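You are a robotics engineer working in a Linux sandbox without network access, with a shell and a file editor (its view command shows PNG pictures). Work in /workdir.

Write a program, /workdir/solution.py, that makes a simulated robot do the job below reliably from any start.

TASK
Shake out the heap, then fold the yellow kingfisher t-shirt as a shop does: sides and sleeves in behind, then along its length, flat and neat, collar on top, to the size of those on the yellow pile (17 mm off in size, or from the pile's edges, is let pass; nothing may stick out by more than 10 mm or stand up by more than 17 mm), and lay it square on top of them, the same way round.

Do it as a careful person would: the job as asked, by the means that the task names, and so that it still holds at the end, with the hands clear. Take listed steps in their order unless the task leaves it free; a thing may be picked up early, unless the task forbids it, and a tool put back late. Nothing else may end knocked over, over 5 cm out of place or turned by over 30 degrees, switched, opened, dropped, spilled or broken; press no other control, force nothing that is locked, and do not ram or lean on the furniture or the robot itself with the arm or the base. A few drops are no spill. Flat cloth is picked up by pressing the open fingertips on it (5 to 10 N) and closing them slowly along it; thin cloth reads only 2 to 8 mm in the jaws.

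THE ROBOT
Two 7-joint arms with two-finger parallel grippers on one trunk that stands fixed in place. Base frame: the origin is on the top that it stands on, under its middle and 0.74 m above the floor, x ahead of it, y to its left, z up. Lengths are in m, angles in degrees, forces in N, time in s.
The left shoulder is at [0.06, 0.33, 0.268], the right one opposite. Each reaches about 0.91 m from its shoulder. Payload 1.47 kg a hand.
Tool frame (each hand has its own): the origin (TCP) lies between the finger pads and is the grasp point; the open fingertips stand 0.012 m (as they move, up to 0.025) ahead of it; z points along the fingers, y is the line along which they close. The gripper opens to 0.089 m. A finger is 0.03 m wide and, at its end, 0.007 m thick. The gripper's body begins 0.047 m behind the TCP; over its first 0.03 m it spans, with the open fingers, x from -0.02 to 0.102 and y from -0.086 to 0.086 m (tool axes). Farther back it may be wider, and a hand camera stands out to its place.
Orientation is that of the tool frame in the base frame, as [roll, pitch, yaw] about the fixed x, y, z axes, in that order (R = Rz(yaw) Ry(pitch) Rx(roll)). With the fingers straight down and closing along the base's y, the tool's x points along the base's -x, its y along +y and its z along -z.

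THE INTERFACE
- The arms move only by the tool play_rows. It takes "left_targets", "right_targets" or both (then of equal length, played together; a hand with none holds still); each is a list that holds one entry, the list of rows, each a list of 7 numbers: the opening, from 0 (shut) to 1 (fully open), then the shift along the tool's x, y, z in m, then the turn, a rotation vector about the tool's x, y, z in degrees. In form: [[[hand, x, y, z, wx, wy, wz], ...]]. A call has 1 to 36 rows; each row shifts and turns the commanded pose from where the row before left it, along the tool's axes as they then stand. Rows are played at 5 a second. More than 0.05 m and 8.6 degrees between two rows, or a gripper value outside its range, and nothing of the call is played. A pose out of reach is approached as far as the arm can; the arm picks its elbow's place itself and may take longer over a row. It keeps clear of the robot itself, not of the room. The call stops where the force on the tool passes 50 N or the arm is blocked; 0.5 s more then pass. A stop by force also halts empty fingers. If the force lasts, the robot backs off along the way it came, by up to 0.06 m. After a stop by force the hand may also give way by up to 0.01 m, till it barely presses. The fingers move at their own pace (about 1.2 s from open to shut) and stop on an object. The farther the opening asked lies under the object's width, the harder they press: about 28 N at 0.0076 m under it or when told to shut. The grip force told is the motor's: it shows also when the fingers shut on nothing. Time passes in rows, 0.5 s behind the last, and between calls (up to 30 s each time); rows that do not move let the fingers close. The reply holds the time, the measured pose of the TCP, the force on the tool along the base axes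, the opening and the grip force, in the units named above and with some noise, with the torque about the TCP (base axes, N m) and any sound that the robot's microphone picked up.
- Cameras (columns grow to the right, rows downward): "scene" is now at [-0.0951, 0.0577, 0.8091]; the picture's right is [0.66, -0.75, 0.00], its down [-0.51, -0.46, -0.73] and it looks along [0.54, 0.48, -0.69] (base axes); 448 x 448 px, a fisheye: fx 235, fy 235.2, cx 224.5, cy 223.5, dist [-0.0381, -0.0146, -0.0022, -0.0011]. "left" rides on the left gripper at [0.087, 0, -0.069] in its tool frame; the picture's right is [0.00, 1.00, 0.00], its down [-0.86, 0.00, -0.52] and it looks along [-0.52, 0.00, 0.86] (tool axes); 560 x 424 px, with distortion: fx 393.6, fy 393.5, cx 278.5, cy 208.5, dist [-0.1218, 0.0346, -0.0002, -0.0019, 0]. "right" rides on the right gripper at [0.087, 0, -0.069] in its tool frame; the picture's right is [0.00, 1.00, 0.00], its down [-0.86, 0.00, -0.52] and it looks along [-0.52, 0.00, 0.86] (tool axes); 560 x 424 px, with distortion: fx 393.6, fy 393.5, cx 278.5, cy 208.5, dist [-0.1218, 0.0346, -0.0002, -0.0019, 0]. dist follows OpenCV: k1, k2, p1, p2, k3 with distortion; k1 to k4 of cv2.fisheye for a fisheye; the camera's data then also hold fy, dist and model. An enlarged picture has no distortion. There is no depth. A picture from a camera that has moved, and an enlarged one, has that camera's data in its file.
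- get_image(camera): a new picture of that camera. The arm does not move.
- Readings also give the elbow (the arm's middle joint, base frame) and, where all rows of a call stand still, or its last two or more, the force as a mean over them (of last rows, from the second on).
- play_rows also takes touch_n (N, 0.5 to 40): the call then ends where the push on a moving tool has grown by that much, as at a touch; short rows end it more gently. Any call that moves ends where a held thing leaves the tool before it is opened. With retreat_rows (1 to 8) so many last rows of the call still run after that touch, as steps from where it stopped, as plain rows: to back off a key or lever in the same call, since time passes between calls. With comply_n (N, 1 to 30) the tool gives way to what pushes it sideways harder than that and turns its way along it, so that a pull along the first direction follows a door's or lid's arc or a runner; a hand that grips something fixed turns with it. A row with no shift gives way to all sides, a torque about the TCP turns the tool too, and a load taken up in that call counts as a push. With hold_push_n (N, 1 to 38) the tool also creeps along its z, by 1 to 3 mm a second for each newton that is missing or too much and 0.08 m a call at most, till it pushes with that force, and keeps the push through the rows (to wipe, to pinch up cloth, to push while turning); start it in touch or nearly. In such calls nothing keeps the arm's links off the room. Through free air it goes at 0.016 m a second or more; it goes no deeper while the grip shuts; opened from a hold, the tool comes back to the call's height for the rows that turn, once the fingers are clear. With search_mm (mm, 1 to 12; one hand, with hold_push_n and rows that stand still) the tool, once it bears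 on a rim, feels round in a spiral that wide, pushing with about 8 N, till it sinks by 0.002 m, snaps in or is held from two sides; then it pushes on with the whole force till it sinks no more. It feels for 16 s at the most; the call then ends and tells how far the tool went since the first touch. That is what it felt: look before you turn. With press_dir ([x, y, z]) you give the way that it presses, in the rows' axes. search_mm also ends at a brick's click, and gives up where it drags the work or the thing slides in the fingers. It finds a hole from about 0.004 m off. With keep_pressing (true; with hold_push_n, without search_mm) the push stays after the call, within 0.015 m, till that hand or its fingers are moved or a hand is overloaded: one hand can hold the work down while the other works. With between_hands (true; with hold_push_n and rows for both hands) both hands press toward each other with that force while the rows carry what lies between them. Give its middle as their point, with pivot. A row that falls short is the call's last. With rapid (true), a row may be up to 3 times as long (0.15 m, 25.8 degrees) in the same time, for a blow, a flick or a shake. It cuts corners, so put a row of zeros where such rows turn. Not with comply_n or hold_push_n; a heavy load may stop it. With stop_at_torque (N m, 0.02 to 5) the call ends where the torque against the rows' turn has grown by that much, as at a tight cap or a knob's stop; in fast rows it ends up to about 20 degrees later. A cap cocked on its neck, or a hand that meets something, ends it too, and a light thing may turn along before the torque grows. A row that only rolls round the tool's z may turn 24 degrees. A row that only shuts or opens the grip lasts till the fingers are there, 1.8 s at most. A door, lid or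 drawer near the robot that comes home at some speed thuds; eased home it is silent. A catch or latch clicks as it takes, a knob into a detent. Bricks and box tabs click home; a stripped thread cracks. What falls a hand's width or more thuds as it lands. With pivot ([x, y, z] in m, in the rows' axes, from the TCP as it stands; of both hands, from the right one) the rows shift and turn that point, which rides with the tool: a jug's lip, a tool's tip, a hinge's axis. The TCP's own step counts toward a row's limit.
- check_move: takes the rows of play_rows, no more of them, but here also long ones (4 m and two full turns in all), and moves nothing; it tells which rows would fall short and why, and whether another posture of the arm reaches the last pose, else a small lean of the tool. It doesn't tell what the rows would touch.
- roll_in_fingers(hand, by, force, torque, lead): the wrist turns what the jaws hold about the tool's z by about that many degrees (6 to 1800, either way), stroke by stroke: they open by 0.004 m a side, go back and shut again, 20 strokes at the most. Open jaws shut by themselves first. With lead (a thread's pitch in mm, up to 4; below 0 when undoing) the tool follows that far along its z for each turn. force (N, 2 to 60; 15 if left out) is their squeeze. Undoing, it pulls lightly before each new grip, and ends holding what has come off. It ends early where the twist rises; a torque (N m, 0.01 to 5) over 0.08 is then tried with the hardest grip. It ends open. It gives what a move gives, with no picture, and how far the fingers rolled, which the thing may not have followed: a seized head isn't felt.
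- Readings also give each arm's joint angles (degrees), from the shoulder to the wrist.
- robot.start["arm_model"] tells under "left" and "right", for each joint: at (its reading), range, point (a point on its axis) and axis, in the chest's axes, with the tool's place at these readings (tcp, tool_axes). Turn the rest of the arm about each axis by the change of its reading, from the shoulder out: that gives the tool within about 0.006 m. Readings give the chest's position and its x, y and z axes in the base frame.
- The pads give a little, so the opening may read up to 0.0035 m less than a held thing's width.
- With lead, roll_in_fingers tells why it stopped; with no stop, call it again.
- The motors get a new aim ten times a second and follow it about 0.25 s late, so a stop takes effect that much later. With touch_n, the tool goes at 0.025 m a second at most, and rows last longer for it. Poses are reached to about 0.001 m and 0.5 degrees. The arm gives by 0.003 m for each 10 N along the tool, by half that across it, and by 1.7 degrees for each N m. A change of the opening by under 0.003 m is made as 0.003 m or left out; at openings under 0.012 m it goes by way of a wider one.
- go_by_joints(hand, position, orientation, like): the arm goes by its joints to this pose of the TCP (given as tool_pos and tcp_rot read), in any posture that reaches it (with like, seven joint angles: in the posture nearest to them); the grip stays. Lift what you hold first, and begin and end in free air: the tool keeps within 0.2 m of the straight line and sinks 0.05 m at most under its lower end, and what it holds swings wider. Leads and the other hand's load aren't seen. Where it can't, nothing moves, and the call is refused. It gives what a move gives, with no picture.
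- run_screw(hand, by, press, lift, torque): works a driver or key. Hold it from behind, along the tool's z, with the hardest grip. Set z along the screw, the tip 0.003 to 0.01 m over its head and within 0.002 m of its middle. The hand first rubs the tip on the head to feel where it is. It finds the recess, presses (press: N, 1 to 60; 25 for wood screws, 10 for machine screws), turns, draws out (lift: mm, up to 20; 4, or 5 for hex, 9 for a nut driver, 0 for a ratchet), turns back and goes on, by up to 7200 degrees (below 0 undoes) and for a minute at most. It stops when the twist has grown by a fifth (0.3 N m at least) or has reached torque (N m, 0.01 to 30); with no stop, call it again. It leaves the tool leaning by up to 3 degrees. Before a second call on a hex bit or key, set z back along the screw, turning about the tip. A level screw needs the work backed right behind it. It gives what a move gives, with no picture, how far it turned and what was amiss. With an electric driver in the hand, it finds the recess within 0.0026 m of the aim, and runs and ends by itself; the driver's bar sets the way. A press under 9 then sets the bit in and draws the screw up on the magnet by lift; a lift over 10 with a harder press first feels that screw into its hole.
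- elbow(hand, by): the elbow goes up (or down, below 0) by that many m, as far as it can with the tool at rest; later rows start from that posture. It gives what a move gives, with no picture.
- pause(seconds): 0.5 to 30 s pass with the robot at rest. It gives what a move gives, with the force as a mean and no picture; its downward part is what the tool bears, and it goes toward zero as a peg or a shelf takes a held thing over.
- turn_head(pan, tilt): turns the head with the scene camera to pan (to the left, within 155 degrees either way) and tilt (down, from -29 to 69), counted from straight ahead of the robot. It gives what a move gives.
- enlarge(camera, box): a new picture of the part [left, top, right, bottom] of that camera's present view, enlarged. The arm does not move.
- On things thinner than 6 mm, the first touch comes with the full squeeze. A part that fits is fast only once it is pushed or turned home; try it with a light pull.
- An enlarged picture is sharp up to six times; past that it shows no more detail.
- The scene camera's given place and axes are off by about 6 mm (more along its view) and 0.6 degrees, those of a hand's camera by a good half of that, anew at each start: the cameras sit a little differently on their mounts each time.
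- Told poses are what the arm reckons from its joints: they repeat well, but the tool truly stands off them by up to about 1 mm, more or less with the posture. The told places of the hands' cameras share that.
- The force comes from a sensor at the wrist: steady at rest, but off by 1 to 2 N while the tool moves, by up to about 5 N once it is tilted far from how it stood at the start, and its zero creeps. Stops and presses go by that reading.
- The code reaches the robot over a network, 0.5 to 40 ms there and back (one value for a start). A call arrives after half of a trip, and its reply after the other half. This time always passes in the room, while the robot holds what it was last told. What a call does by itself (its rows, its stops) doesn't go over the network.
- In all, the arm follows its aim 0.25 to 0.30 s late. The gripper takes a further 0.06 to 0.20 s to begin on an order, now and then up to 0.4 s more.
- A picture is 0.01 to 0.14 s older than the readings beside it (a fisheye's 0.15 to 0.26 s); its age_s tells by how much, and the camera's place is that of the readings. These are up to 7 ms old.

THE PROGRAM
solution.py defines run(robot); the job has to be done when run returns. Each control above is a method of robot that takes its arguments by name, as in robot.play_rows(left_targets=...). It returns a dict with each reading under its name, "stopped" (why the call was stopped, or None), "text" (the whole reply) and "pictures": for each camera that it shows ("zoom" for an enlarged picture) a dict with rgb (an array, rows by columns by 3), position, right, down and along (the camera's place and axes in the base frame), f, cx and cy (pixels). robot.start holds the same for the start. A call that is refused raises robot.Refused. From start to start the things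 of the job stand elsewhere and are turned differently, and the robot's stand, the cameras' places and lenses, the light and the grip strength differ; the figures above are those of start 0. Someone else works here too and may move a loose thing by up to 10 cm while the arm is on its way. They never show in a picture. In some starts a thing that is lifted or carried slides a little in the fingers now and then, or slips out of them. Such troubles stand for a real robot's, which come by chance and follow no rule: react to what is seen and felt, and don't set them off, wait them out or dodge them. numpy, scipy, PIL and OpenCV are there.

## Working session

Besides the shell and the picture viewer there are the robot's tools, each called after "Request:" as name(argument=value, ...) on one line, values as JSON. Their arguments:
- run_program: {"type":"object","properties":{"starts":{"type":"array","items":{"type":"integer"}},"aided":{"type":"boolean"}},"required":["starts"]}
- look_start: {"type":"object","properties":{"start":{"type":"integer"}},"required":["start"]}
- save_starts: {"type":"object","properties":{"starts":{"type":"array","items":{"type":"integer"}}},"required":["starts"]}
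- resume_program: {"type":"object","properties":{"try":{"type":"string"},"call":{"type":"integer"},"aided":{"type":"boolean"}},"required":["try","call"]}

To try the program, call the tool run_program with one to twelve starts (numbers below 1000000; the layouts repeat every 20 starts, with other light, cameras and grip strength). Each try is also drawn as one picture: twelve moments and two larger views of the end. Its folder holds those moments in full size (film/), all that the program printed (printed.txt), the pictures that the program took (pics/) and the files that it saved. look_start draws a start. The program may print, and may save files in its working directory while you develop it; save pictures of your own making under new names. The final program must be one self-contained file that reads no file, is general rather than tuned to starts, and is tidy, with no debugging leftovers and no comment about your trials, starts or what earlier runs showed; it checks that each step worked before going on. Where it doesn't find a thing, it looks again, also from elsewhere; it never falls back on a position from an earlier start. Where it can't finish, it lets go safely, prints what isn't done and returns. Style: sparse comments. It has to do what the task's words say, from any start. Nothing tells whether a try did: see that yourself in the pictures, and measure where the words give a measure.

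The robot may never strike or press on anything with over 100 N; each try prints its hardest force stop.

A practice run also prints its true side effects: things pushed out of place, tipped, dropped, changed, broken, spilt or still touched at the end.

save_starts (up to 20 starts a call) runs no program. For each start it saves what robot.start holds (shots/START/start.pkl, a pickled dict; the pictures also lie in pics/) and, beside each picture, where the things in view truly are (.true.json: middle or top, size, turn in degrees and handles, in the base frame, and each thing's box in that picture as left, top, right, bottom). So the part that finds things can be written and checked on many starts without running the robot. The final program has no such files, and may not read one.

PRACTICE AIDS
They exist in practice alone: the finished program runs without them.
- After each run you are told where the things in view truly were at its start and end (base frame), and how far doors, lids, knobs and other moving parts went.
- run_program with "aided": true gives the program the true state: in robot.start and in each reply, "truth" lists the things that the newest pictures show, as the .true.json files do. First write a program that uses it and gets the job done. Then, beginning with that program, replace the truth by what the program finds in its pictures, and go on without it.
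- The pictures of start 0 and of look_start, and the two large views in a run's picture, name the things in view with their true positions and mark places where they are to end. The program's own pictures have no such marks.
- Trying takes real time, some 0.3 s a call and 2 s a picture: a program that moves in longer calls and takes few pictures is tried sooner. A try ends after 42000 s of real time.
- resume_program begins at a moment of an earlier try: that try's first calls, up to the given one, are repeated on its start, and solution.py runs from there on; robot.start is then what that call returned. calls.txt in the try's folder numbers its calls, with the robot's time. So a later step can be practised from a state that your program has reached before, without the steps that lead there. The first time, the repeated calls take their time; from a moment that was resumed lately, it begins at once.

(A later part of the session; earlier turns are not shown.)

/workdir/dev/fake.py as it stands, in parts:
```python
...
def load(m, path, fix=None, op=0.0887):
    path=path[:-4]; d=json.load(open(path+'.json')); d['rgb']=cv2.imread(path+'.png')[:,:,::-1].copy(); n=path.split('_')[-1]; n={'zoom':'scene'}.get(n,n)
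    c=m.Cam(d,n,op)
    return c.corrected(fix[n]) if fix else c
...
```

View /workdir/runs/031_start2/film.png

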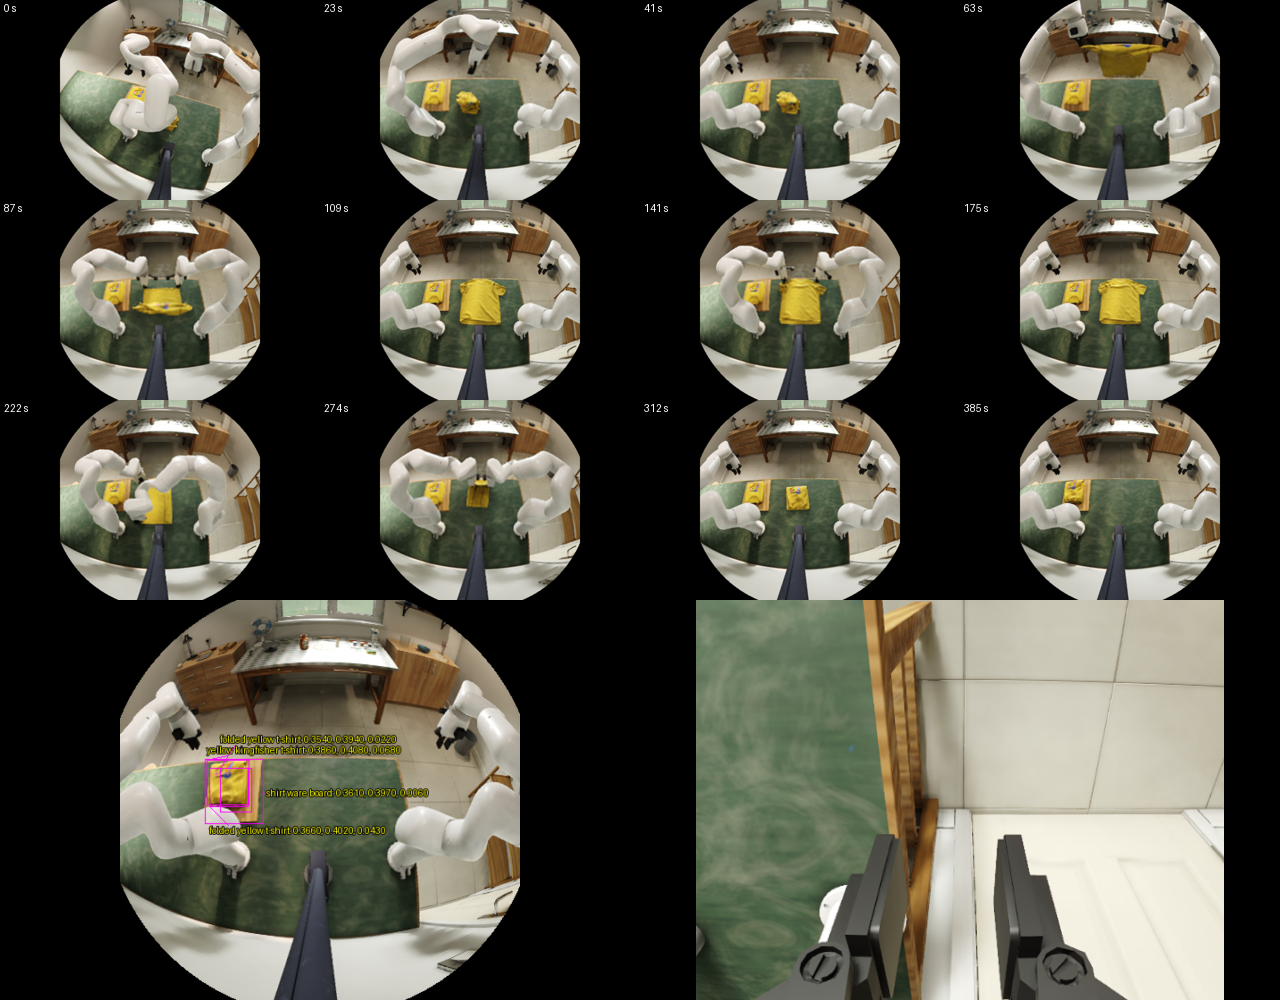

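```bash
cd /workdir && cat dev/mont.py && p=runs/031_start2/pics && python3 dev/mont.py 4 480 400 $p/056_zoom.png $p/065_zoom.png $p/077_zoom.png $p/086_zoom.png $p/104_zoom.png $p/121_zoom.png $p/130_zoom.png $p/150_zoom.png $p/171_zoom.png $p/190_zoom.png $p/193_zoom.png $p/203_zoom.png $p/216_zoom.png $p/218_left.png $p/232_zoom.png $p/251_left.png
```

```text
import sys, cv2, numpy as np, glob, os
def mont(files, out, cols=3, w=560, h=424):
    ims=[]
    for f in files:
        im=cv2.imread(f) if isinstance(f,str) else f
        s=min(w/im.shape[1],h/im.shape[0]); im=cv2.resize(im,None,fx=s,fy=s,interpolation=cv2.INTER_AREA if s<1 else cv2.INTER_CUBIC)
        c=np.zeros((h,w,3),np.uint8); c[:im.shape[0],:im.shape[1]]=im[:h,:w]
        if isinstance(f,str):
            p=f.split('/'); lab=(p[-3][-11:]+' ' if len(p)>2 and p[-2] in('pics','film') else (p[-2][-11:]+' ' if len(p)>1 else ''))+p[-1][:-4]
            cv2.putText(c,lab,(3,13),0,0.42,(0,0,0),3); cv2.putText(c,lab,(3,13),0,0.42,(255,255,255),1)
        ims.append(c)
    while len(ims)%cols: ims.append(np.zeros((h,w,3),np.uint8))
    cv2.imwrite(out,np.vstack([np.hstack(ims[i:i+cols]) for i in range(0,len(ims),cols)]),[cv2.IMWRITE_JPEG_QUALITY,90])
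if __name__=="__main__":
    cols,w,h=map(int,sys.argv[1:4]); mont(sys.argv[4:],'/workdir/tmp/m.jpg',cols,w,h)
```

View /workdir/tmp/m.jpg

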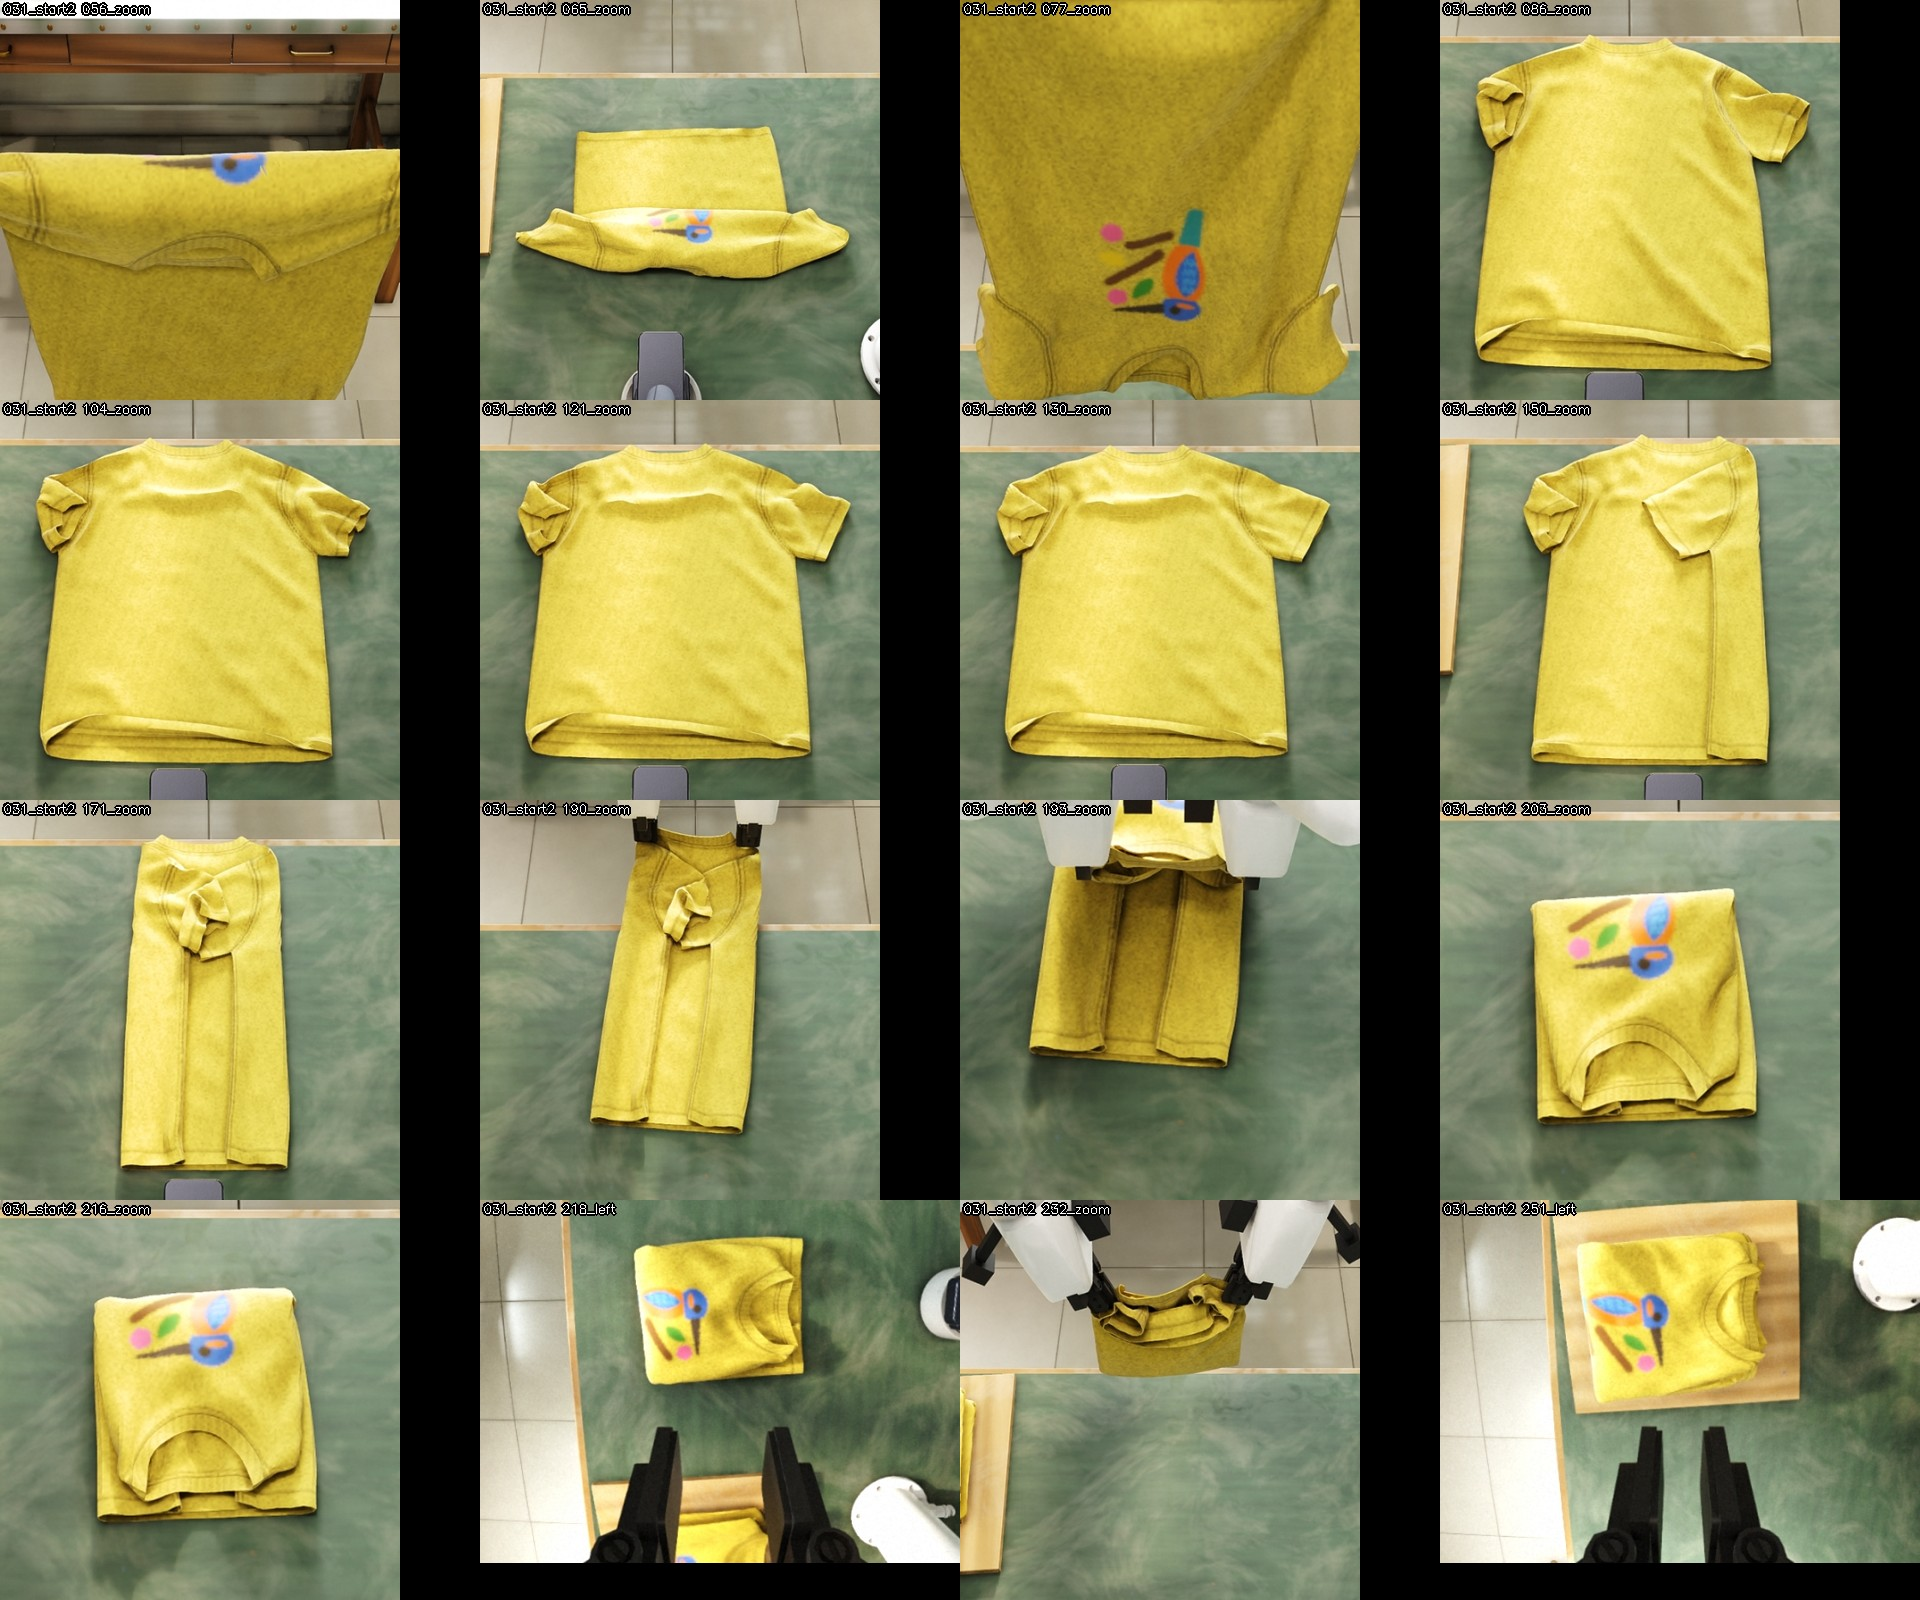

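```bash
cd /workdir && ls runs/031_start4/pics/*.png | xargs -n1 basename | tr '\n' ' '; echo; ls runs/031_start6/pics/*.png | xargs -n1 basename | tr '\n' ' '; echo; ls runs/031_start7/pics/*.png | xargs -n1 basename | tr '\n' ' '; echo; cat runs/031_start4/printed.txt | tail -20; tail -40 runs/031_start4/log.txt | cut -c1-250
```

```text
000_left.png 000_right.png 000_scene.png 005_scene.png 006_zoom.png 007_zoom.png 009_right.png 012_right.png 016_left.png 018_left.png 021_left.png 024_left.png 026_scene.png 027_zoom.png 029_left.png 035_zoom.png 038_left.png 039_right.png 055_zoom.png 063_scene.png 064_zoom.png 068_zoom.png 071_left.png 072_right.png 076_zoom.png 084_scene.png 085_zoom.png 090_zoom.png 092_left.png 093_right.png 097_zoom.png 105_scene.png 106_zoom.png 114_scene.png 115_zoom.png 119_zoom.png 122_right.png 123_left.png 136_scene.png 137_zoom.png 141_zoom.png 143_left.png 144_right.png 149_left.png 152_scene.png 
000_left.png 000_right.png 000_scene.png 005_scene.png 006_zoom.png 007_zoom.png 009_right.png 012_right.png 016_left.png 018_left.png 021_left.png 023_left.png 025_scene.png 026_zoom.png 028_left.png 035_zoom.png 037_left.png 038_right.png 054_zoom.png 062_scene.png 063_zoom.png 068_zoom.png 070_left.png 071_right.png 075_scene.png 
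000_left.png 000_right.png 000_scene.png 005_scene.png 006_zoom.png 007_zoom.png 009_right.png 012_right.png 016_left.png 018_left.png 021_left.png 023_left.png 025_scene.png 026_zoom.png 028_left.png 034_zoom.png 037_left.png 038_right.png 054_zoom.png 062_scene.png 063_zoom.png 067_zoom.png 070_left.png 071_right.png 075_zoom.png 083_scene.png 084_zoom.png 089_zoom.png 091_left.png 092_right.png 096_zoom.png 104_scene.png 105_zoom.png 113_scene.png 114_zoom.png 118_zoom.png 120_right.png 121_left.png 133_scene.png 134_zoom.png 138_zoom.png 140_left.png 141_right.png 153_scene.png 154_zoom.png 158_zoom.png 160_left.png 161_right.png 165_zoom.png 167_scene.png 
    l [0.4058, 0.2176, 0.0265] [211.0, 2.0, -3.0] F [-1.4, 1.3, 9.4] op 0.0 16.2 elb 0.131 [17.8, 4.3, 0.0, 153.1, 5.2, 20.3, 43.9]
    r [0.1181, 0.1366, 0.0264] [181.0, 0.0, -3.0] F [0.2, -0.4, 8.0] op 0.0024 14.2 elb 0.2021 [31.5, 34.5, 52.7, 123.5, -41.2, 44.8, 111.2]
    T [[0.118, -0.025, 0.02], [0.104, 0.136, 0.01], [0.408, 0.224, 0.0], [0.441, 0.05, 0.006]] neck [0.531, 0.014, 0.002] open 0.74 top 0.028
MISS ['left']
## pressed t=207.5 real=1332 
    l [0.397, 0.2309, 0.0348] [212.0, 1.0, -2.0] F [-13.5, 6.4, 28.4] op 0.0405 9.3 elb 0.1161 
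    r [0.1181, 0.1366, 0.0264] [181.0, 0.0, -3.0] F [0.0, -0.3, 7.9] op 0.0024 14.2 elb 0.2021 
    T [[0.118, -0.025, 0.02], [0.104, 0.136, 0.01], [0.406, 0.226, 0.001], [0.441, 0.05, 0.006]] neck [0.531, 0.014, 0.002] open 0.74 top 0.028
## shut t=209.9 real=1370 
    l [0.4106, 0.2071, 0.0279] [211.0, 2.0, -3.0] F [0.6, -2.5, 9.4] op 0.0015 3.9 elb 0.1329 [18.3, 4.8, 0.7, 152.6, 8.5, 19.2, 41.7]
    r [0.1181, 0.1366, 0.0264] [181.0, 0.0, -3.0] F [0.1, -0.4, 7.8] op 0.0024 13.6 elb 0.2021 [31.5, 34.5, 52.7, 123.5, -41.2, 44.8, 111.2]
    T [[0.118, -0.025, 0.02], [0.104, 0.136, 0.01], [0.409, 0.216, 0.001], [0.441, 0.05, 0.006]] neck [0.531, 0.014, 0.002] open 0.73 top 0.028
STOPPED clock: 212.5
left_tool_pos: [0.409, 0.015, 0.1019]
left_tcp_rot: [-163.1, 3.3, -12.1]
left_ft_force: [0.1, -0.2, -0.1]
left_wrist_torque: [0.05, 0.04, -0.02]
left_opening: 0.0
left_grasp_force: 0.0
left_joint angles: [35.2, 18.8, 13.0, 113.8, -18.1, 61.8, 46.0]
left_elbow: [0.1699, 0.2379, 0.529]
right_tool_pos: [0.1196, 0.047, 0.0654]
right_tcp_rot: [-171.2, -0.3, 1.3]
right_ft_force: [-0.1, -0.4, -0.1]
right_wrist_torque: [0.06, -0.05, -0.01]
right_opening: 0.0024
right_grasp_force: 13.4
right_joint angles: [-20.3, 14.9, 95.4, 152.8, -33.3, 23.4, 103.0]
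right_elbow: [0.1451, -0.3061, 0.552]
left joints allow a turn about the tool's z of: [250.0, -130.0]
right joints allow a turn about the tool's z of: [90.0, -300.0]
chest position: [-0.0001, 0.0, 0.2678]
chest axes: [[1.0, -0.0001, 0.0], [0.0001, 1.0, 0.0], [0.0, 0.0, 1.0]]
head pan, tilt: [0.0, 62.0]
stopped in row 9 (left hand): the held thing left the tool; the commanded pose is now the measured one
UPSET in left a move was stopped (stopped in row 9 (left hand): the held thing left the tool; the commanded pose is now the measured one)
## upset t=212.5 real=1409 stop=stopped in row 9 (left hand): the held thing left the tool; the commanded pose is now the measured one
    l [0.409, 0.015, 0.1019] [167.0, 0.0, 17.0] F [0.1, -0.2, -0.1] op 0.0 0.0 elb 0.1699 [35.2, 18.8, 13.0, 113.8, -18.1, 61.8, 46.0]
    r [0.1196, 0.047, 0.0654] [181.0, 0.0, 9.0] F [-0.1, -0.4, -0.1] op 0.0024 13.4 elb 0.1451 [-20.3, 14.9, 95.4, 152.8, -33.3, 23.4, 103.0]
    T [[0.117, -0.029, 0.02], [0.105, 0.049, 0.049], [0.4, 0.086, 0.019], [0.44, 0.051, 0.007]] neck [0.53, 0.015, 0.002] open 0.62 top 0.049
```

```bash
cd /workdir && tail -42 runs/031_start6/log.txt | cut -c1-250; tail -22 runs/031_start7/log.txt | cut -c1-250
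```

```text
    r [0.3997, -0.4701, 0.2998] [180.0, -0.0, 0.0] F [0.3, 0.5, 0.2] op 0.032 0.0 elb 0.0049 
    T [[0.42, -0.174, 0.002], [0.412, 0.138, 0.01], [0.227, 0.205, 0.002], [0.235, -0.251, 0.011]] neck [0.207, -0.02, 0.002] open 0.57 top 0.047
hem misfit 0.07
hem misfit 0.07
   rooms [0.032 0.025 0.051]
stage room 0.025 {'left': ([5.0, -5.0, 25.0, 136.0, 3.0, 49.0, -61.0], (-180.0)), 'right': ([25.0, -7.0, 0.0, 138.0, 0.0, 49.0, -66.0], (180.0))}
## pressed t=87.8 real=403 
    l [0.4186, 0.1199, 0.0271] [91.0, -3.0, -0.0] F [-0.9, 1.0, 6.0] op 0.0293 0.4 elb 0.178 
    r [0.4249, -0.1583, 0.026] [271.0, -3.0, -0.0] F [-0.2, -0.6, 3.7] op 0.0293 0.3 elb 0.163 
    T [[0.422, -0.175, 0.001], [0.412, 0.14, 0.007], [0.227, 0.205, 0.003], [0.235, -0.251, 0.011]] neck [0.207, -0.02, 0.002] open 0.57 top 0.047
## shut t=90.2 real=442 
    l [0.4062, 0.119, 0.0276] [91.0, -3.0, -0.0] F [2.0, 0.8, 7.8] op 0.0065 2.2 elb 0.169 [7.0, 12.9, 22.9, 140.3, -6.5, 30.3, -53.7]
    r [0.4122, -0.1582, 0.0263] [271.0, -3.0, -0.0] F [1.5, 0.5, 7.5] op 0.002 13.7 elb 0.154 [24.0, 10.2, 1.4, 143.1, 3.0, 29.1, -68.5]
    T [[0.412, -0.174, 0.001], [0.404, 0.138, 0.009], [0.227, 0.205, 0.003], [0.235, -0.25, 0.011]] neck [0.207, -0.02, 0.002] open 0.56 top 0.047
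STOPPED clock: 91.5
left_tool_pos: [0.4085, 0.1208, 0.1393]
left_tcp_rot: [-178.7, -0.4, -88.8]
left_ft_force: [-0.1, 0.4, 0.2]
left_wrist_torque: [-0.05, 0.0, 0.0]
left_opening: 0.0
left_grasp_force: 14.5
left_joint angles: [6.2, -6.1, 24.8, 139.3, 3.1, 45.1, -60.1]
left_elbow: [0.0738, 0.3061, 0.564]
right_tool_pos: [0.4132, -0.1587, 0.1383]
right_tcp_rot: [178.7, -0.3, 91.3]
right_ft_force: [-0.1, 0.3, -0.3]
right_wrist_torque: [-0.04, 0.01, 0.0]
right_opening: 0.002
right_grasp_force: 14.7
right_joint angles: [24.3, -8.1, 1.7, 142.1, 0.0, 44.6, -65.4]
right_elbow: [0.0691, -0.3241, 0.5659]
left joints allow a turn about the tool's z of: [110.0, -270.0]
right joints allow a turn about the tool's z of: [240.0, -110.0]
chest position: [0.0, 0.0, 0.268]
chest axes: [[1.0, 0.0, 0.0], [0.0, 1.0, 0.0], [0.0, 0.0, 1.0]]
head pan, tilt: [0.1, 62.0]
stopped in row 4 (left hand): the held thing left the tool; the commanded pose is now the measured one
UPSET in spread a move was stopped (stopped in row 4 (left hand): the held thing left the tool; the commanded pose is now the measured one)
## upset t=91.5 real=456 stop=stopped in row 4 (left hand): the held thing left the tool; the commanded pose is now the measured one
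    l [0.4085, 0.1208, 0.1393] [91.0, 1.0, -0.0] F [-0.1, 0.4, 0.2] op 0.0 14.5 elb 0.0738 [6.2, -6.1, 24.8, 139.3, 3.1, 45.1, -60.1]
    r [0.4132, -0.1587, 0.1383] [271.0, 1.0, 0.0] F [-0.1, 0.3, -0.3] op 0.002 14.7 elb 0.0691 [24.3, -8.1, 1.7, 142.1, 0.0, 44.6, -65.4]
    T [[0.414, -0.174, 0.113], [0.432, 0.104, 0.013], [0.243, 0.19, 0.003], [0.243, -0.249, 0.011]] neck [0.209, -0.026, 0.002] open 0.54 top 0.122
    T [[0.116, -0.039, 0.019], [0.109, 0.011, 0.014], [0.446, -0.038, 0.012], [0.431, 0.049, 0.005]] neck [0.53, 0.005, 0.002] open 0.54 top 0.023
strip [ 0.1003 -0.0166] 2.8 0.1906 0.4428 [(0.02, (0.0943), (-0.0898)), (0.1, (0.095), (-0.0945)), (0.2, (0.0956), (-0.0961)), (0.3, (0.094), (-0.0953)), (0.35, (0.0962), (-0.0959)), (0.4, (0.0951), (-0.0935))]
held {'left': array([0.40571628, 0.07351655]), 'right': array([ 0.40674644, -0.07171624])} 0.04
   rooms [0.022 0.014 0.045]
stage room 0.014 {'left': ([-22.0, 19.0, 50.0, 114.0, -18.0, 55.0, 130.0], (0.0)), 'right': ([-20.0, 23.0, 50.0, 110.0, -21.0, 57.0, 126.0], (0.0))}
## pressed t=239.3 real=1483 
    l [0.5207, 0.077, 0.0278] [273.0, -3.0, -0.0] F [0.1, 0.6, 4.7] op 0.0328 1.1 elb 0.2701 
    r [0.5289, -0.0664, 0.0278] [93.0, -3.0, -0.0] F [-1.0, 0.4, 5.1] op 0.034 0.8 elb 0.276 
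    T [[0.116, -0.039, 0.019], [0.109, 0.011, 0.014], [0.446, -0.038, 0.012], [0.432, 0.049, 0.005]] neck [0.53, 0.005, 0.002] open 0.54 top 0.023
## shut t=241.7 real=1530 
    l [0.5064, 0.0756, 0.0282] [273.0, -3.0, -0.0] F [1.7, 0.2, 8.2] op 0.0032 21.9 elb 0.263 [-9.2, 34.8, 40.6, 114.8, -30.2, 43.9, 142.1]
    r [0.5147, -0.0667, 0.0285] [93.0, -3.0, -0.0] F [1.8, -0.2, 8.4] op 0.0013 18.9 elb 0.2679 [-7.0, 36.2, 39.5, 112.1, -30.4, 44.8, 137.3]
    T [[0.121, -0.038, 0.019], [0.114, 0.012, 0.014], [0.451, -0.038, 0.011], [0.437, 0.049, 0.005]] neck [0.52, 0.006, 0.006] open 0.52 top 0.023
## drawn t=243.4 real=1565 
    l [0.6512, 0.0841, 0.0659] [273.0, 0.0, -0.0] F [0.3, 0.1, -0.2] op 0.0028 21.0 elb 0.312 
    r [0.6602, -0.0603, 0.0657] [93.0, -0.0, 0.0] F [0.0, 0.2, 0.3] op 0.0013 18.3 elb 0.3189 
    T [[0.269, -0.006, 0.019], [0.266, 0.044, 0.014], [0.599, -0.03, 0.009], [0.59, 0.058, 0.008]] neck [0.663, 0.012, 0.038] open 0.51 top 0.052
UPSET in up the cloth slipped out of the fingers
## upset t=245.8 real=1603 
    l [0.3974, 0.071, 0.1048] [273.0, 10.0, 1.0] F [0.6, 0.3, 0.1] op 0.0028 20.5 elb 0.0919 [-14.6, -1.7, 54.2, 142.9, -10.4, 31.2, 141.2]
    r [0.4048, -0.074, 0.1039] [93.0, 10.0, 0.0] F [0.1, 0.2, 0.1] op 0.0008 17.5 elb 0.097 [-13.0, -0.9, 51.2, 142.9, -10.3, 30.0, 134.2]
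    T [[0.269, -0.006, 0.019], [0.266, 0.044, 0.014], [0.487, -0.024, 0.01], [0.445, 0.048, 0.021]] neck [0.413, -0.002, 0.079] open 0.33 top 0.092
```

```bash
cd /workdir && p=runs/031_start4/pics && q=runs/031_start6/pics && r=runs/031_start7/pics && python3 dev/mont.py 4 480 400 $p/064_zoom.png $p/085_zoom.png $p/106_zoom.png $p/115_zoom.png $p/137_zoom.png $p/141_zoom.png $p/143_left.png $p/149_left.png $q/063_zoom.png $q/070_left.png $q/071_right.png $q/075_scene.png $r/105_zoom.png $r/154_zoom.png $r/161_right.png $r/165_zoom.png; cat runs/031_start4/calls.txt | sed -n 100,155p | cut -c1-160
```

```text
100 163.0 s play_rows
101 163.0 s get_image
102 163.1 s get_image
103 166.0 s play_rows
104 169.7 s play_rows
105 172.4 s play_rows
106 174.2 s play_rows
107 182.2 s play_rows
108 184.7 s play_rows
109 185.8 s play_rows
110 189.2 s go_by_joints
111 192.1 s go_by_joints
112 192.1 s get_image
113 192.2 s enlarge
114 194.7 s go_by_joints
115 198.3 s go_by_joints
116 199.7 s play_rows
117 199.7 s enlarge
118 201.8 s play_rows
119 201.9 s get_image
120 201.9 s get_image
121 204.8 s play_rows
122 205.6 s play_rows
123 207.5 s play_rows
124 207.5 s get_image
125 209.9 s play_rows
126 212.5 s play_rows
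127 212.6 s get_image
```

View /workdir/tmp/m.jpg

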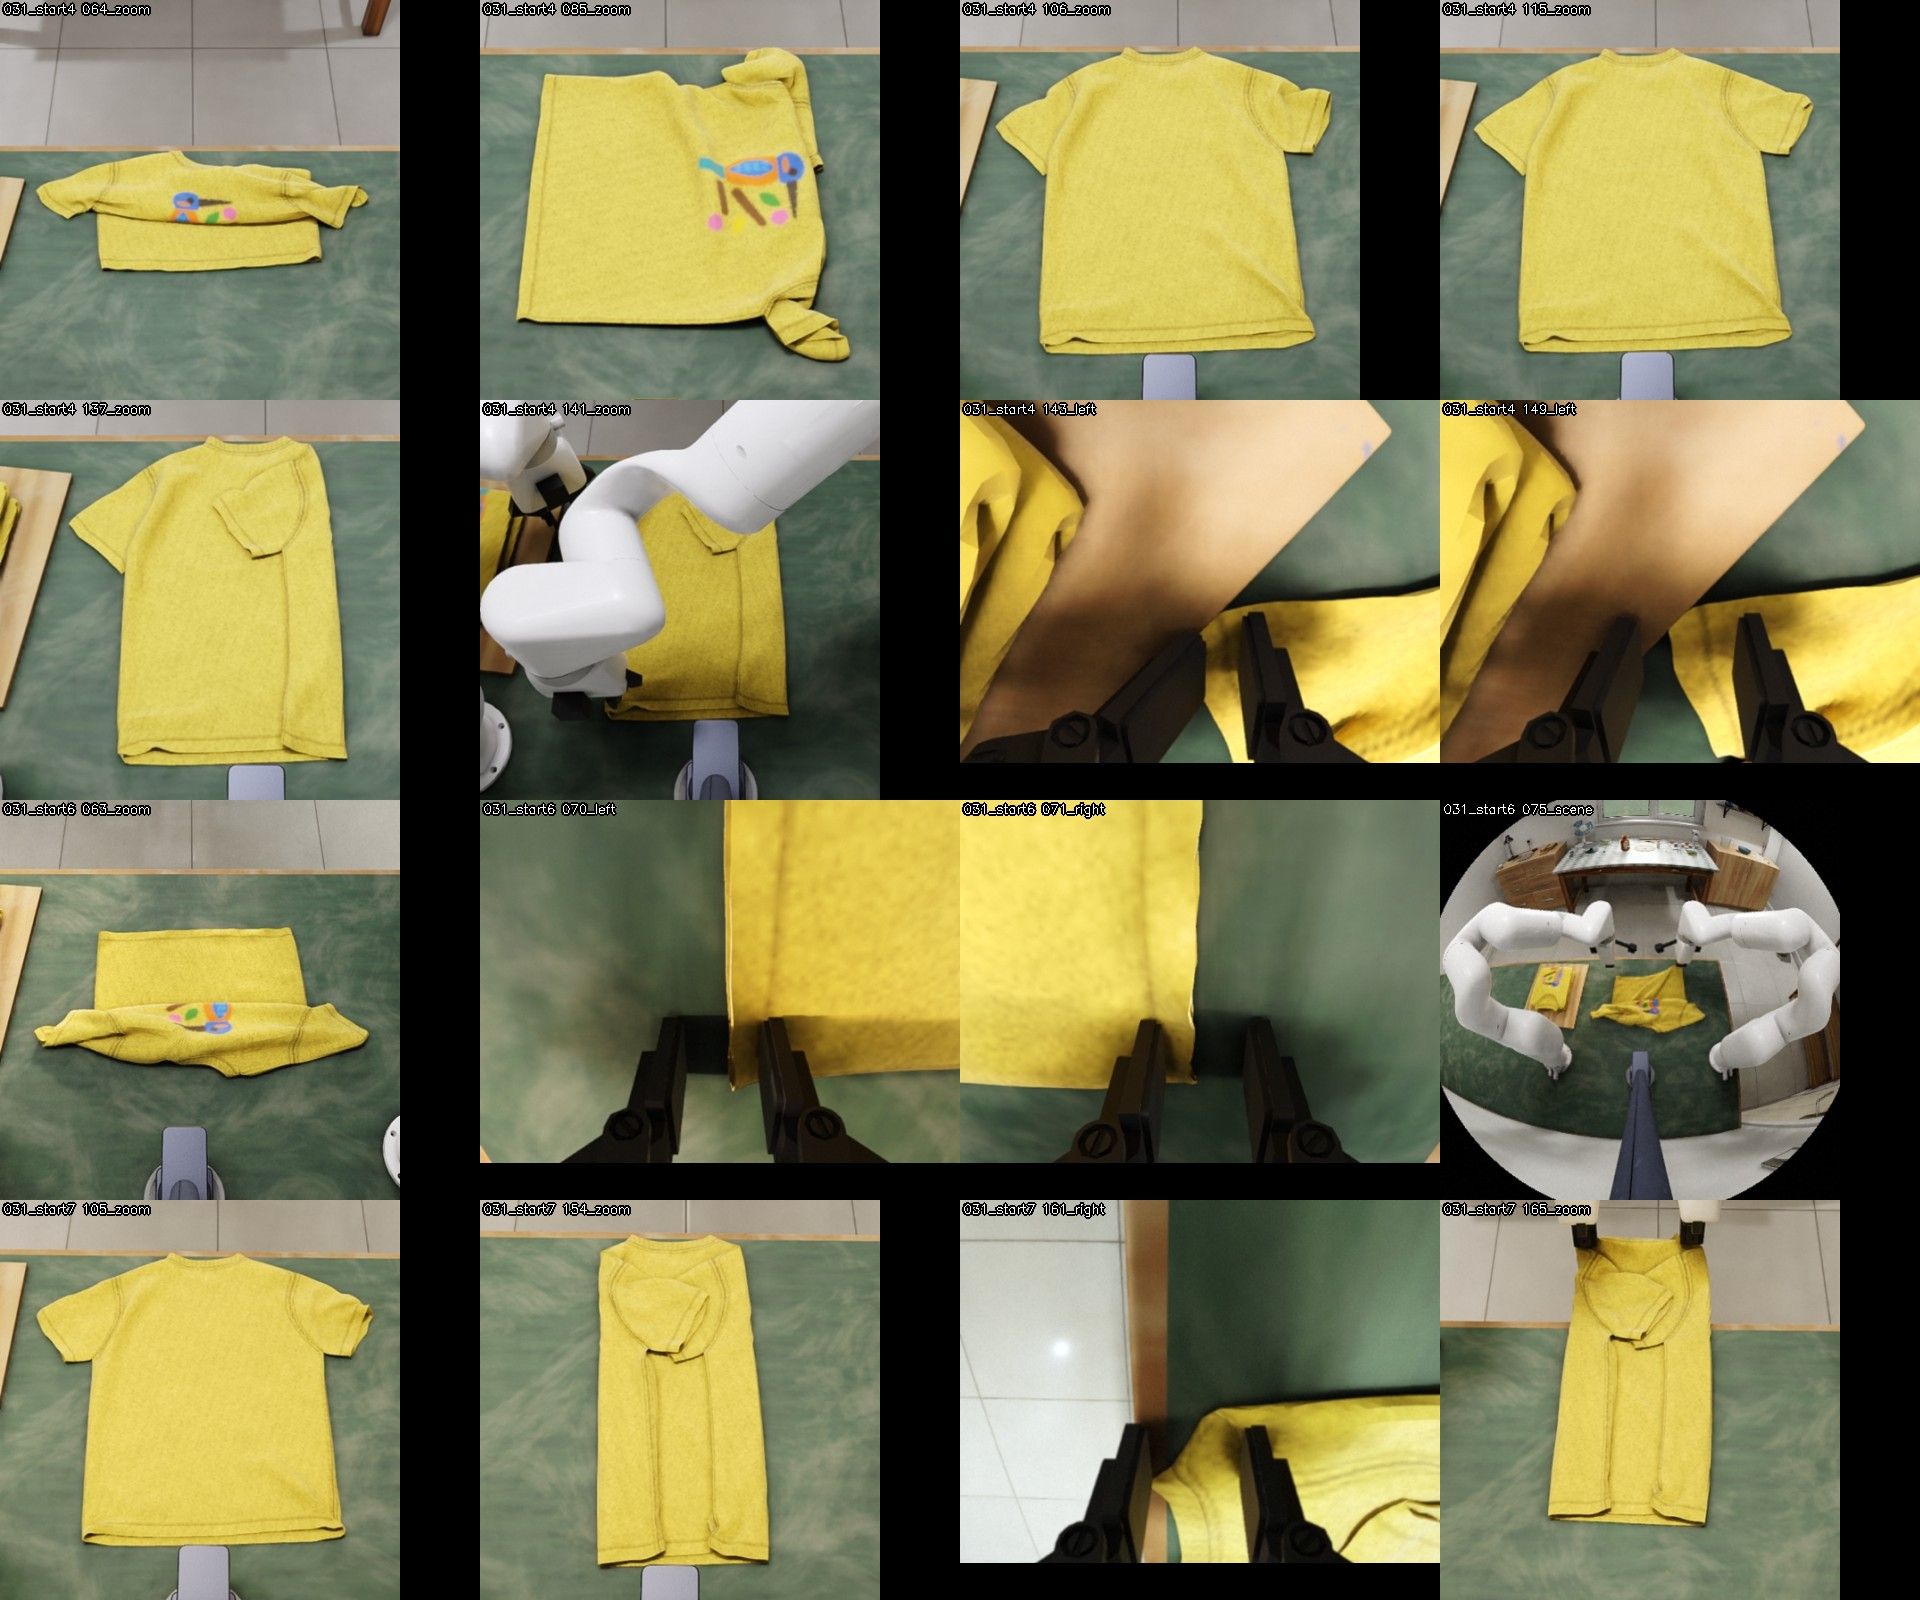

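```bash
cd /workdir && p=runs/031_start2/pics && python3 dev/mont.py 3 640 484 $p/235_left.png $p/236_right.png $p/242_left.png $p/244_left.png $p/251_left.png $p/253_left.png; ls shots | head -30; python3 - <<'E'
import json,glob,numpy as np
for s in range(20):
    fs=glob.glob(f'/workdir/shots/{s}/pics/*.true.json')+glob.glob(f'/workdir/shots/{s}/*.true.json')
    seen={}
    for f in fs:
        t=json.load(open(f))
        t=t if isinstance(t,list) else t.get('things',t)
        for x in t: seen[(x['name'],tuple(x.get('centre',[])))]=x
    if s==0: print(json.dumps(list(seen.values()))[:2500])
    b=[x for x in seen.values() if 'board' in x['name']]
    p=[x for x in seen.values() if x['name'].startswith('folded')]
    if b:
        b=b[0]; a=np.radians(b['yaw']-90); U=np.array([np.cos(a),np.sin(a)]); V=np.array([-U[1],U[0]])
        e=np.array(b['centre'][:2])-V*b['size'][0]/2
        print(s,b['centre'],b['yaw'],b['size'],'edge y at x=.40: %.3f, .45: %.3f'%tuple(e[1]+(x-e[0])*U[1]/U[0] for x in(.4,.45)),[(q['centre'],q['yaw']) for q in p])
E
```

```text
0
1
10
11
12
13
14
15
16
17
18
19
2
3
4
5
6
7
8
9
[{"name": "yellow kingfisher t-shirt", "centre": [0.281, 0.093, 0.032], "corners": [[0.398, 0.14, 0.008], [0.325, 0.191, 0.002], [0.181, 0.022, 0.004], [0.23, -0.008, 0.004]], "top_z": 0.111, "own_corners": [[0.285, 0.014, 0.001], [0.276, 0.086, 0.001], [0.379, 0.142, 0.001], [0.204, 0.038, 0.001]], "lies_open": 0.21, "neck": [0.303, 0.177, 0.005], "box": [-18, -12, 19, 64]}, {"name": "folded yellow t-shirt", "centre": [0.368, 0.393, 0.043], "size": [0.189, 0.229, 0.021], "yaw": 86.0, "tilt": 0, "foot_top_z": [0.033, 0.054], "box": [145, -19, 411, 161]}, {"name": "folded yellow t-shirt", "centre": [0.358, 0.394, 0.022], "size": [0.189, 0.229, 0.021], "yaw": 84.0, "tilt":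 0, "foot_top_z": [0.01, 0.034], "box": [150, 12, 170, 125]}, {"name": "shirt ware board", "centre": [0.363, 0.389, 0.006], "size": [0.27, 0.32, 0.012], "yaw": 85.0, "tilt": 0, "foot_top_z": [0.0, 0.012], "box": [96, -17, 451, 196]}]
0 [0.363, 0.389, 0.006] 85.0 [0.27, 0.32, 0.012] edge y at x=.40: 0.250, .45: 0.246 [([0.368, 0.393, 0.043], 86.0), ([0.358, 0.394, 0.022], 84.0)]
1 [0.337, 0.422, 0.006] 95.0 [0.27, 0.32, 0.012] edge y at x=.40: 0.292, .45: 0.296 [([0.341, 0.427, 0.043], 96.0), ([0.329, 0.418, 0.022], 94.0)]
2 [0.361, 0.397, 0.006] 94.0 [0.27, 0.32, 0.012] edge y at x=.40: 0.264, .45: 0.268 [([0.366, 0.402, 0.043], 95.0), ([0.354, 0.394, 0.022], 93.0)]
3 [0.336, 0.411, 0.006] 103.0 [0.27, 0.32, 0.012] edge y at x=.40: 0.287, .45: 0.299 [([0.34, 0.417, 0.043], 104.0), ([0.33, 0.405, 0.022], 102.0)]
4 [0.334, 0.395, 0.006] 83.0 [0.27, 0.32, 0.012] edge y at x=.40: 0.251, .45: 0.245 [([0.34, 0.399, 0.043], 84.0), ([0.33, 0.401, 0.022], 82.0)]
5 [0.334, 0.424, 0.006] 94.0 [0.27, 0.32, 0.012] edge y at x=.40: 0.293, .45: 0.297 [([0.339, 0.43, 0.043], 95.0), ([0.327, 0.422, 0.022], 92.0)]
6 [0.352, 0.389, 0.006] 85.0 [0.27, 0.32, 0.012] edge y at x=.40: 0.249, .45: 0.245 [([0.358, 0.394, 0.043], 86.0), ([0.348, 0.394, 0.022], 84.0)]
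7 [0.357, 0.407, 0.006] 89.0 [0.27, 0.32, 0.012] edge y at x=.40: 0.271, .45: 0.270 [([0.362, 0.412, 0.043], 90.0), ([0.352, 0.409, 0.022], 88.0)]
8 [0.345, 0.393, 0.006] 86.0 [0.27, 0.32, 0.012] edge y at x=.40: 0.254, .45: 0.250 [([0.351, 0.397, 0.043], 87.0), ([0.341, 0.397, 0.022], 84.0)]
9 [0.329, 0.422, 0.006] 95.0 [0.27, 0.32, 0.012] edge y at x=.40: 0.293, .45: 0.297 [([0.334, 0.427, 0.043], 96.0), ([0.322, 0.418, 0.022], 93.0)]
10 [0.328, 0.387, 0.006] 83.0 [0.27, 0.32, 0.012] edge y at x=.40: 0.242, .45: 0.236 [([0.334, 0.391, 0.043], 84.0), ([0.324, 0.394, 0.022], 82.0)]
11 [0.329, 0.4, 0.006] 88.0 [0.27, 0.32, 0.012] edge y at x=.40: 0.262, .45: 0.261 [([0.334, 0.404, 0.043], 89.0), ([0.324, 0.402, 0.022], 87.0)]
12 [0.353, 0.384, 0.006] 87.0 [0.27, 0.32, 0.012] edge y at x=.40: 0.246, .45: 0.244 [([0.358, 0.388, 0.043], 88.0), ([0.348, 0.387, 0.022], 85.0)]
13 [0.333, 0.419, 0.006] 93.0 [0.27, 0.32, 0.012] edge y at x=.40: 0.287, .45: 0.290 [([0.338, 0.424, 0.043], 94.0), ([0.326, 0.417, 0.022], 91.0)]
14 [0.331, 0.408, 0.006] 79.0 [0.27, 0.32, 0.012] edge y at x=.40: 0.257, .45: 0.247 [([0.337, 0.412, 0.043], 81.0), ([0.327, 0.415, 0.022], 78.0)]
15 [0.35, 0.39, 0.006] 94.0 [0.27, 0.32, 0.012] edge y at x=.40: 0.258, .45: 0.262 [([0.354, 0.395, 0.043], 95.0), ([0.342, 0.387, 0.022], 93.0)]
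16 [0.344, 0.409, 0.006] 82.0 [0.27, 0.32, 0.012] edge y at x=.40: 0.265, .45: 0.258 [([0.35, 0.413, 0.043], 83.0), ([0.34, 0.417, 0.022], 81.0)]
17 [0.332, 0.404, 0.006] 90.0 [0.27, 0.32, 0.012] edge y at x=.40: 0.269, .45: 0.269 [([0.337, 0.408, 0.043], 91.0), ([0.327, 0.405, 0.022], 88.0)]
18 [0.33, 0.387, 0.006] 95.0 [0.27, 0.32, 0.012] edge y at x=.40: 0.258, .45: 0.262 [([0.335, 0.392, 0.043], 97.0), ([0.323, 0.383, 0.022], 94.0)]
19 [0.334, 0.408, 0.006] 89.0 [0.27, 0.32, 0.012] edge y at x=.40: 0.272, .45: 0.271 [([0.339, 0.413, 0.043], 91.0), ([0.329, 0.409, 0.022], 88.0)]
```

View /workdir/tmp/m.jpg

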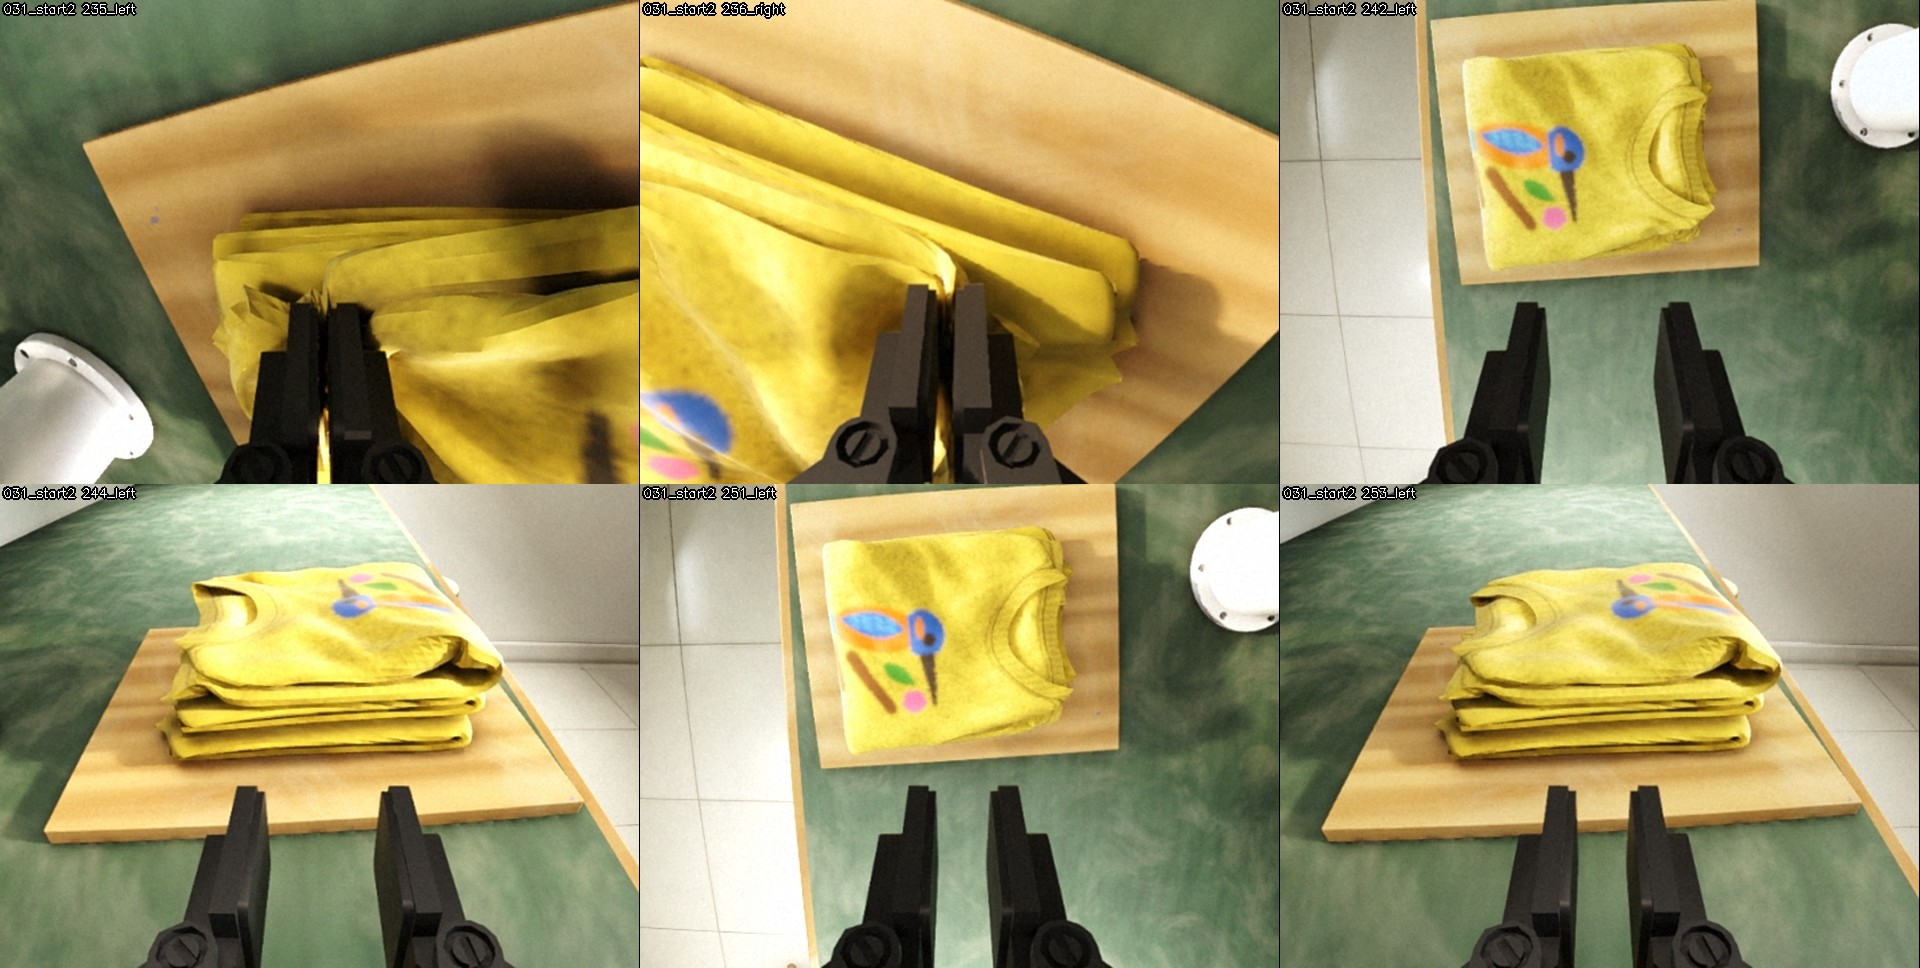

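```bash
cd /workdir && a=runs/031_start2 && p=runs/031_start4/pics && r=runs/031_start7/pics && python3 dev/mont.py 4 480 420 $a/pics/038_left.png $a/pics/039_right.png $a/pics/077_zoom.png $a/pics/086_zoom.png $p/064_zoom.png $p/076_zoom.png $p/085_zoom.png $p/097_zoom.png $r/063_zoom.png $r/075_zoom.png $r/084_zoom.png $r/096_zoom.png
```

```text
(no output)
```

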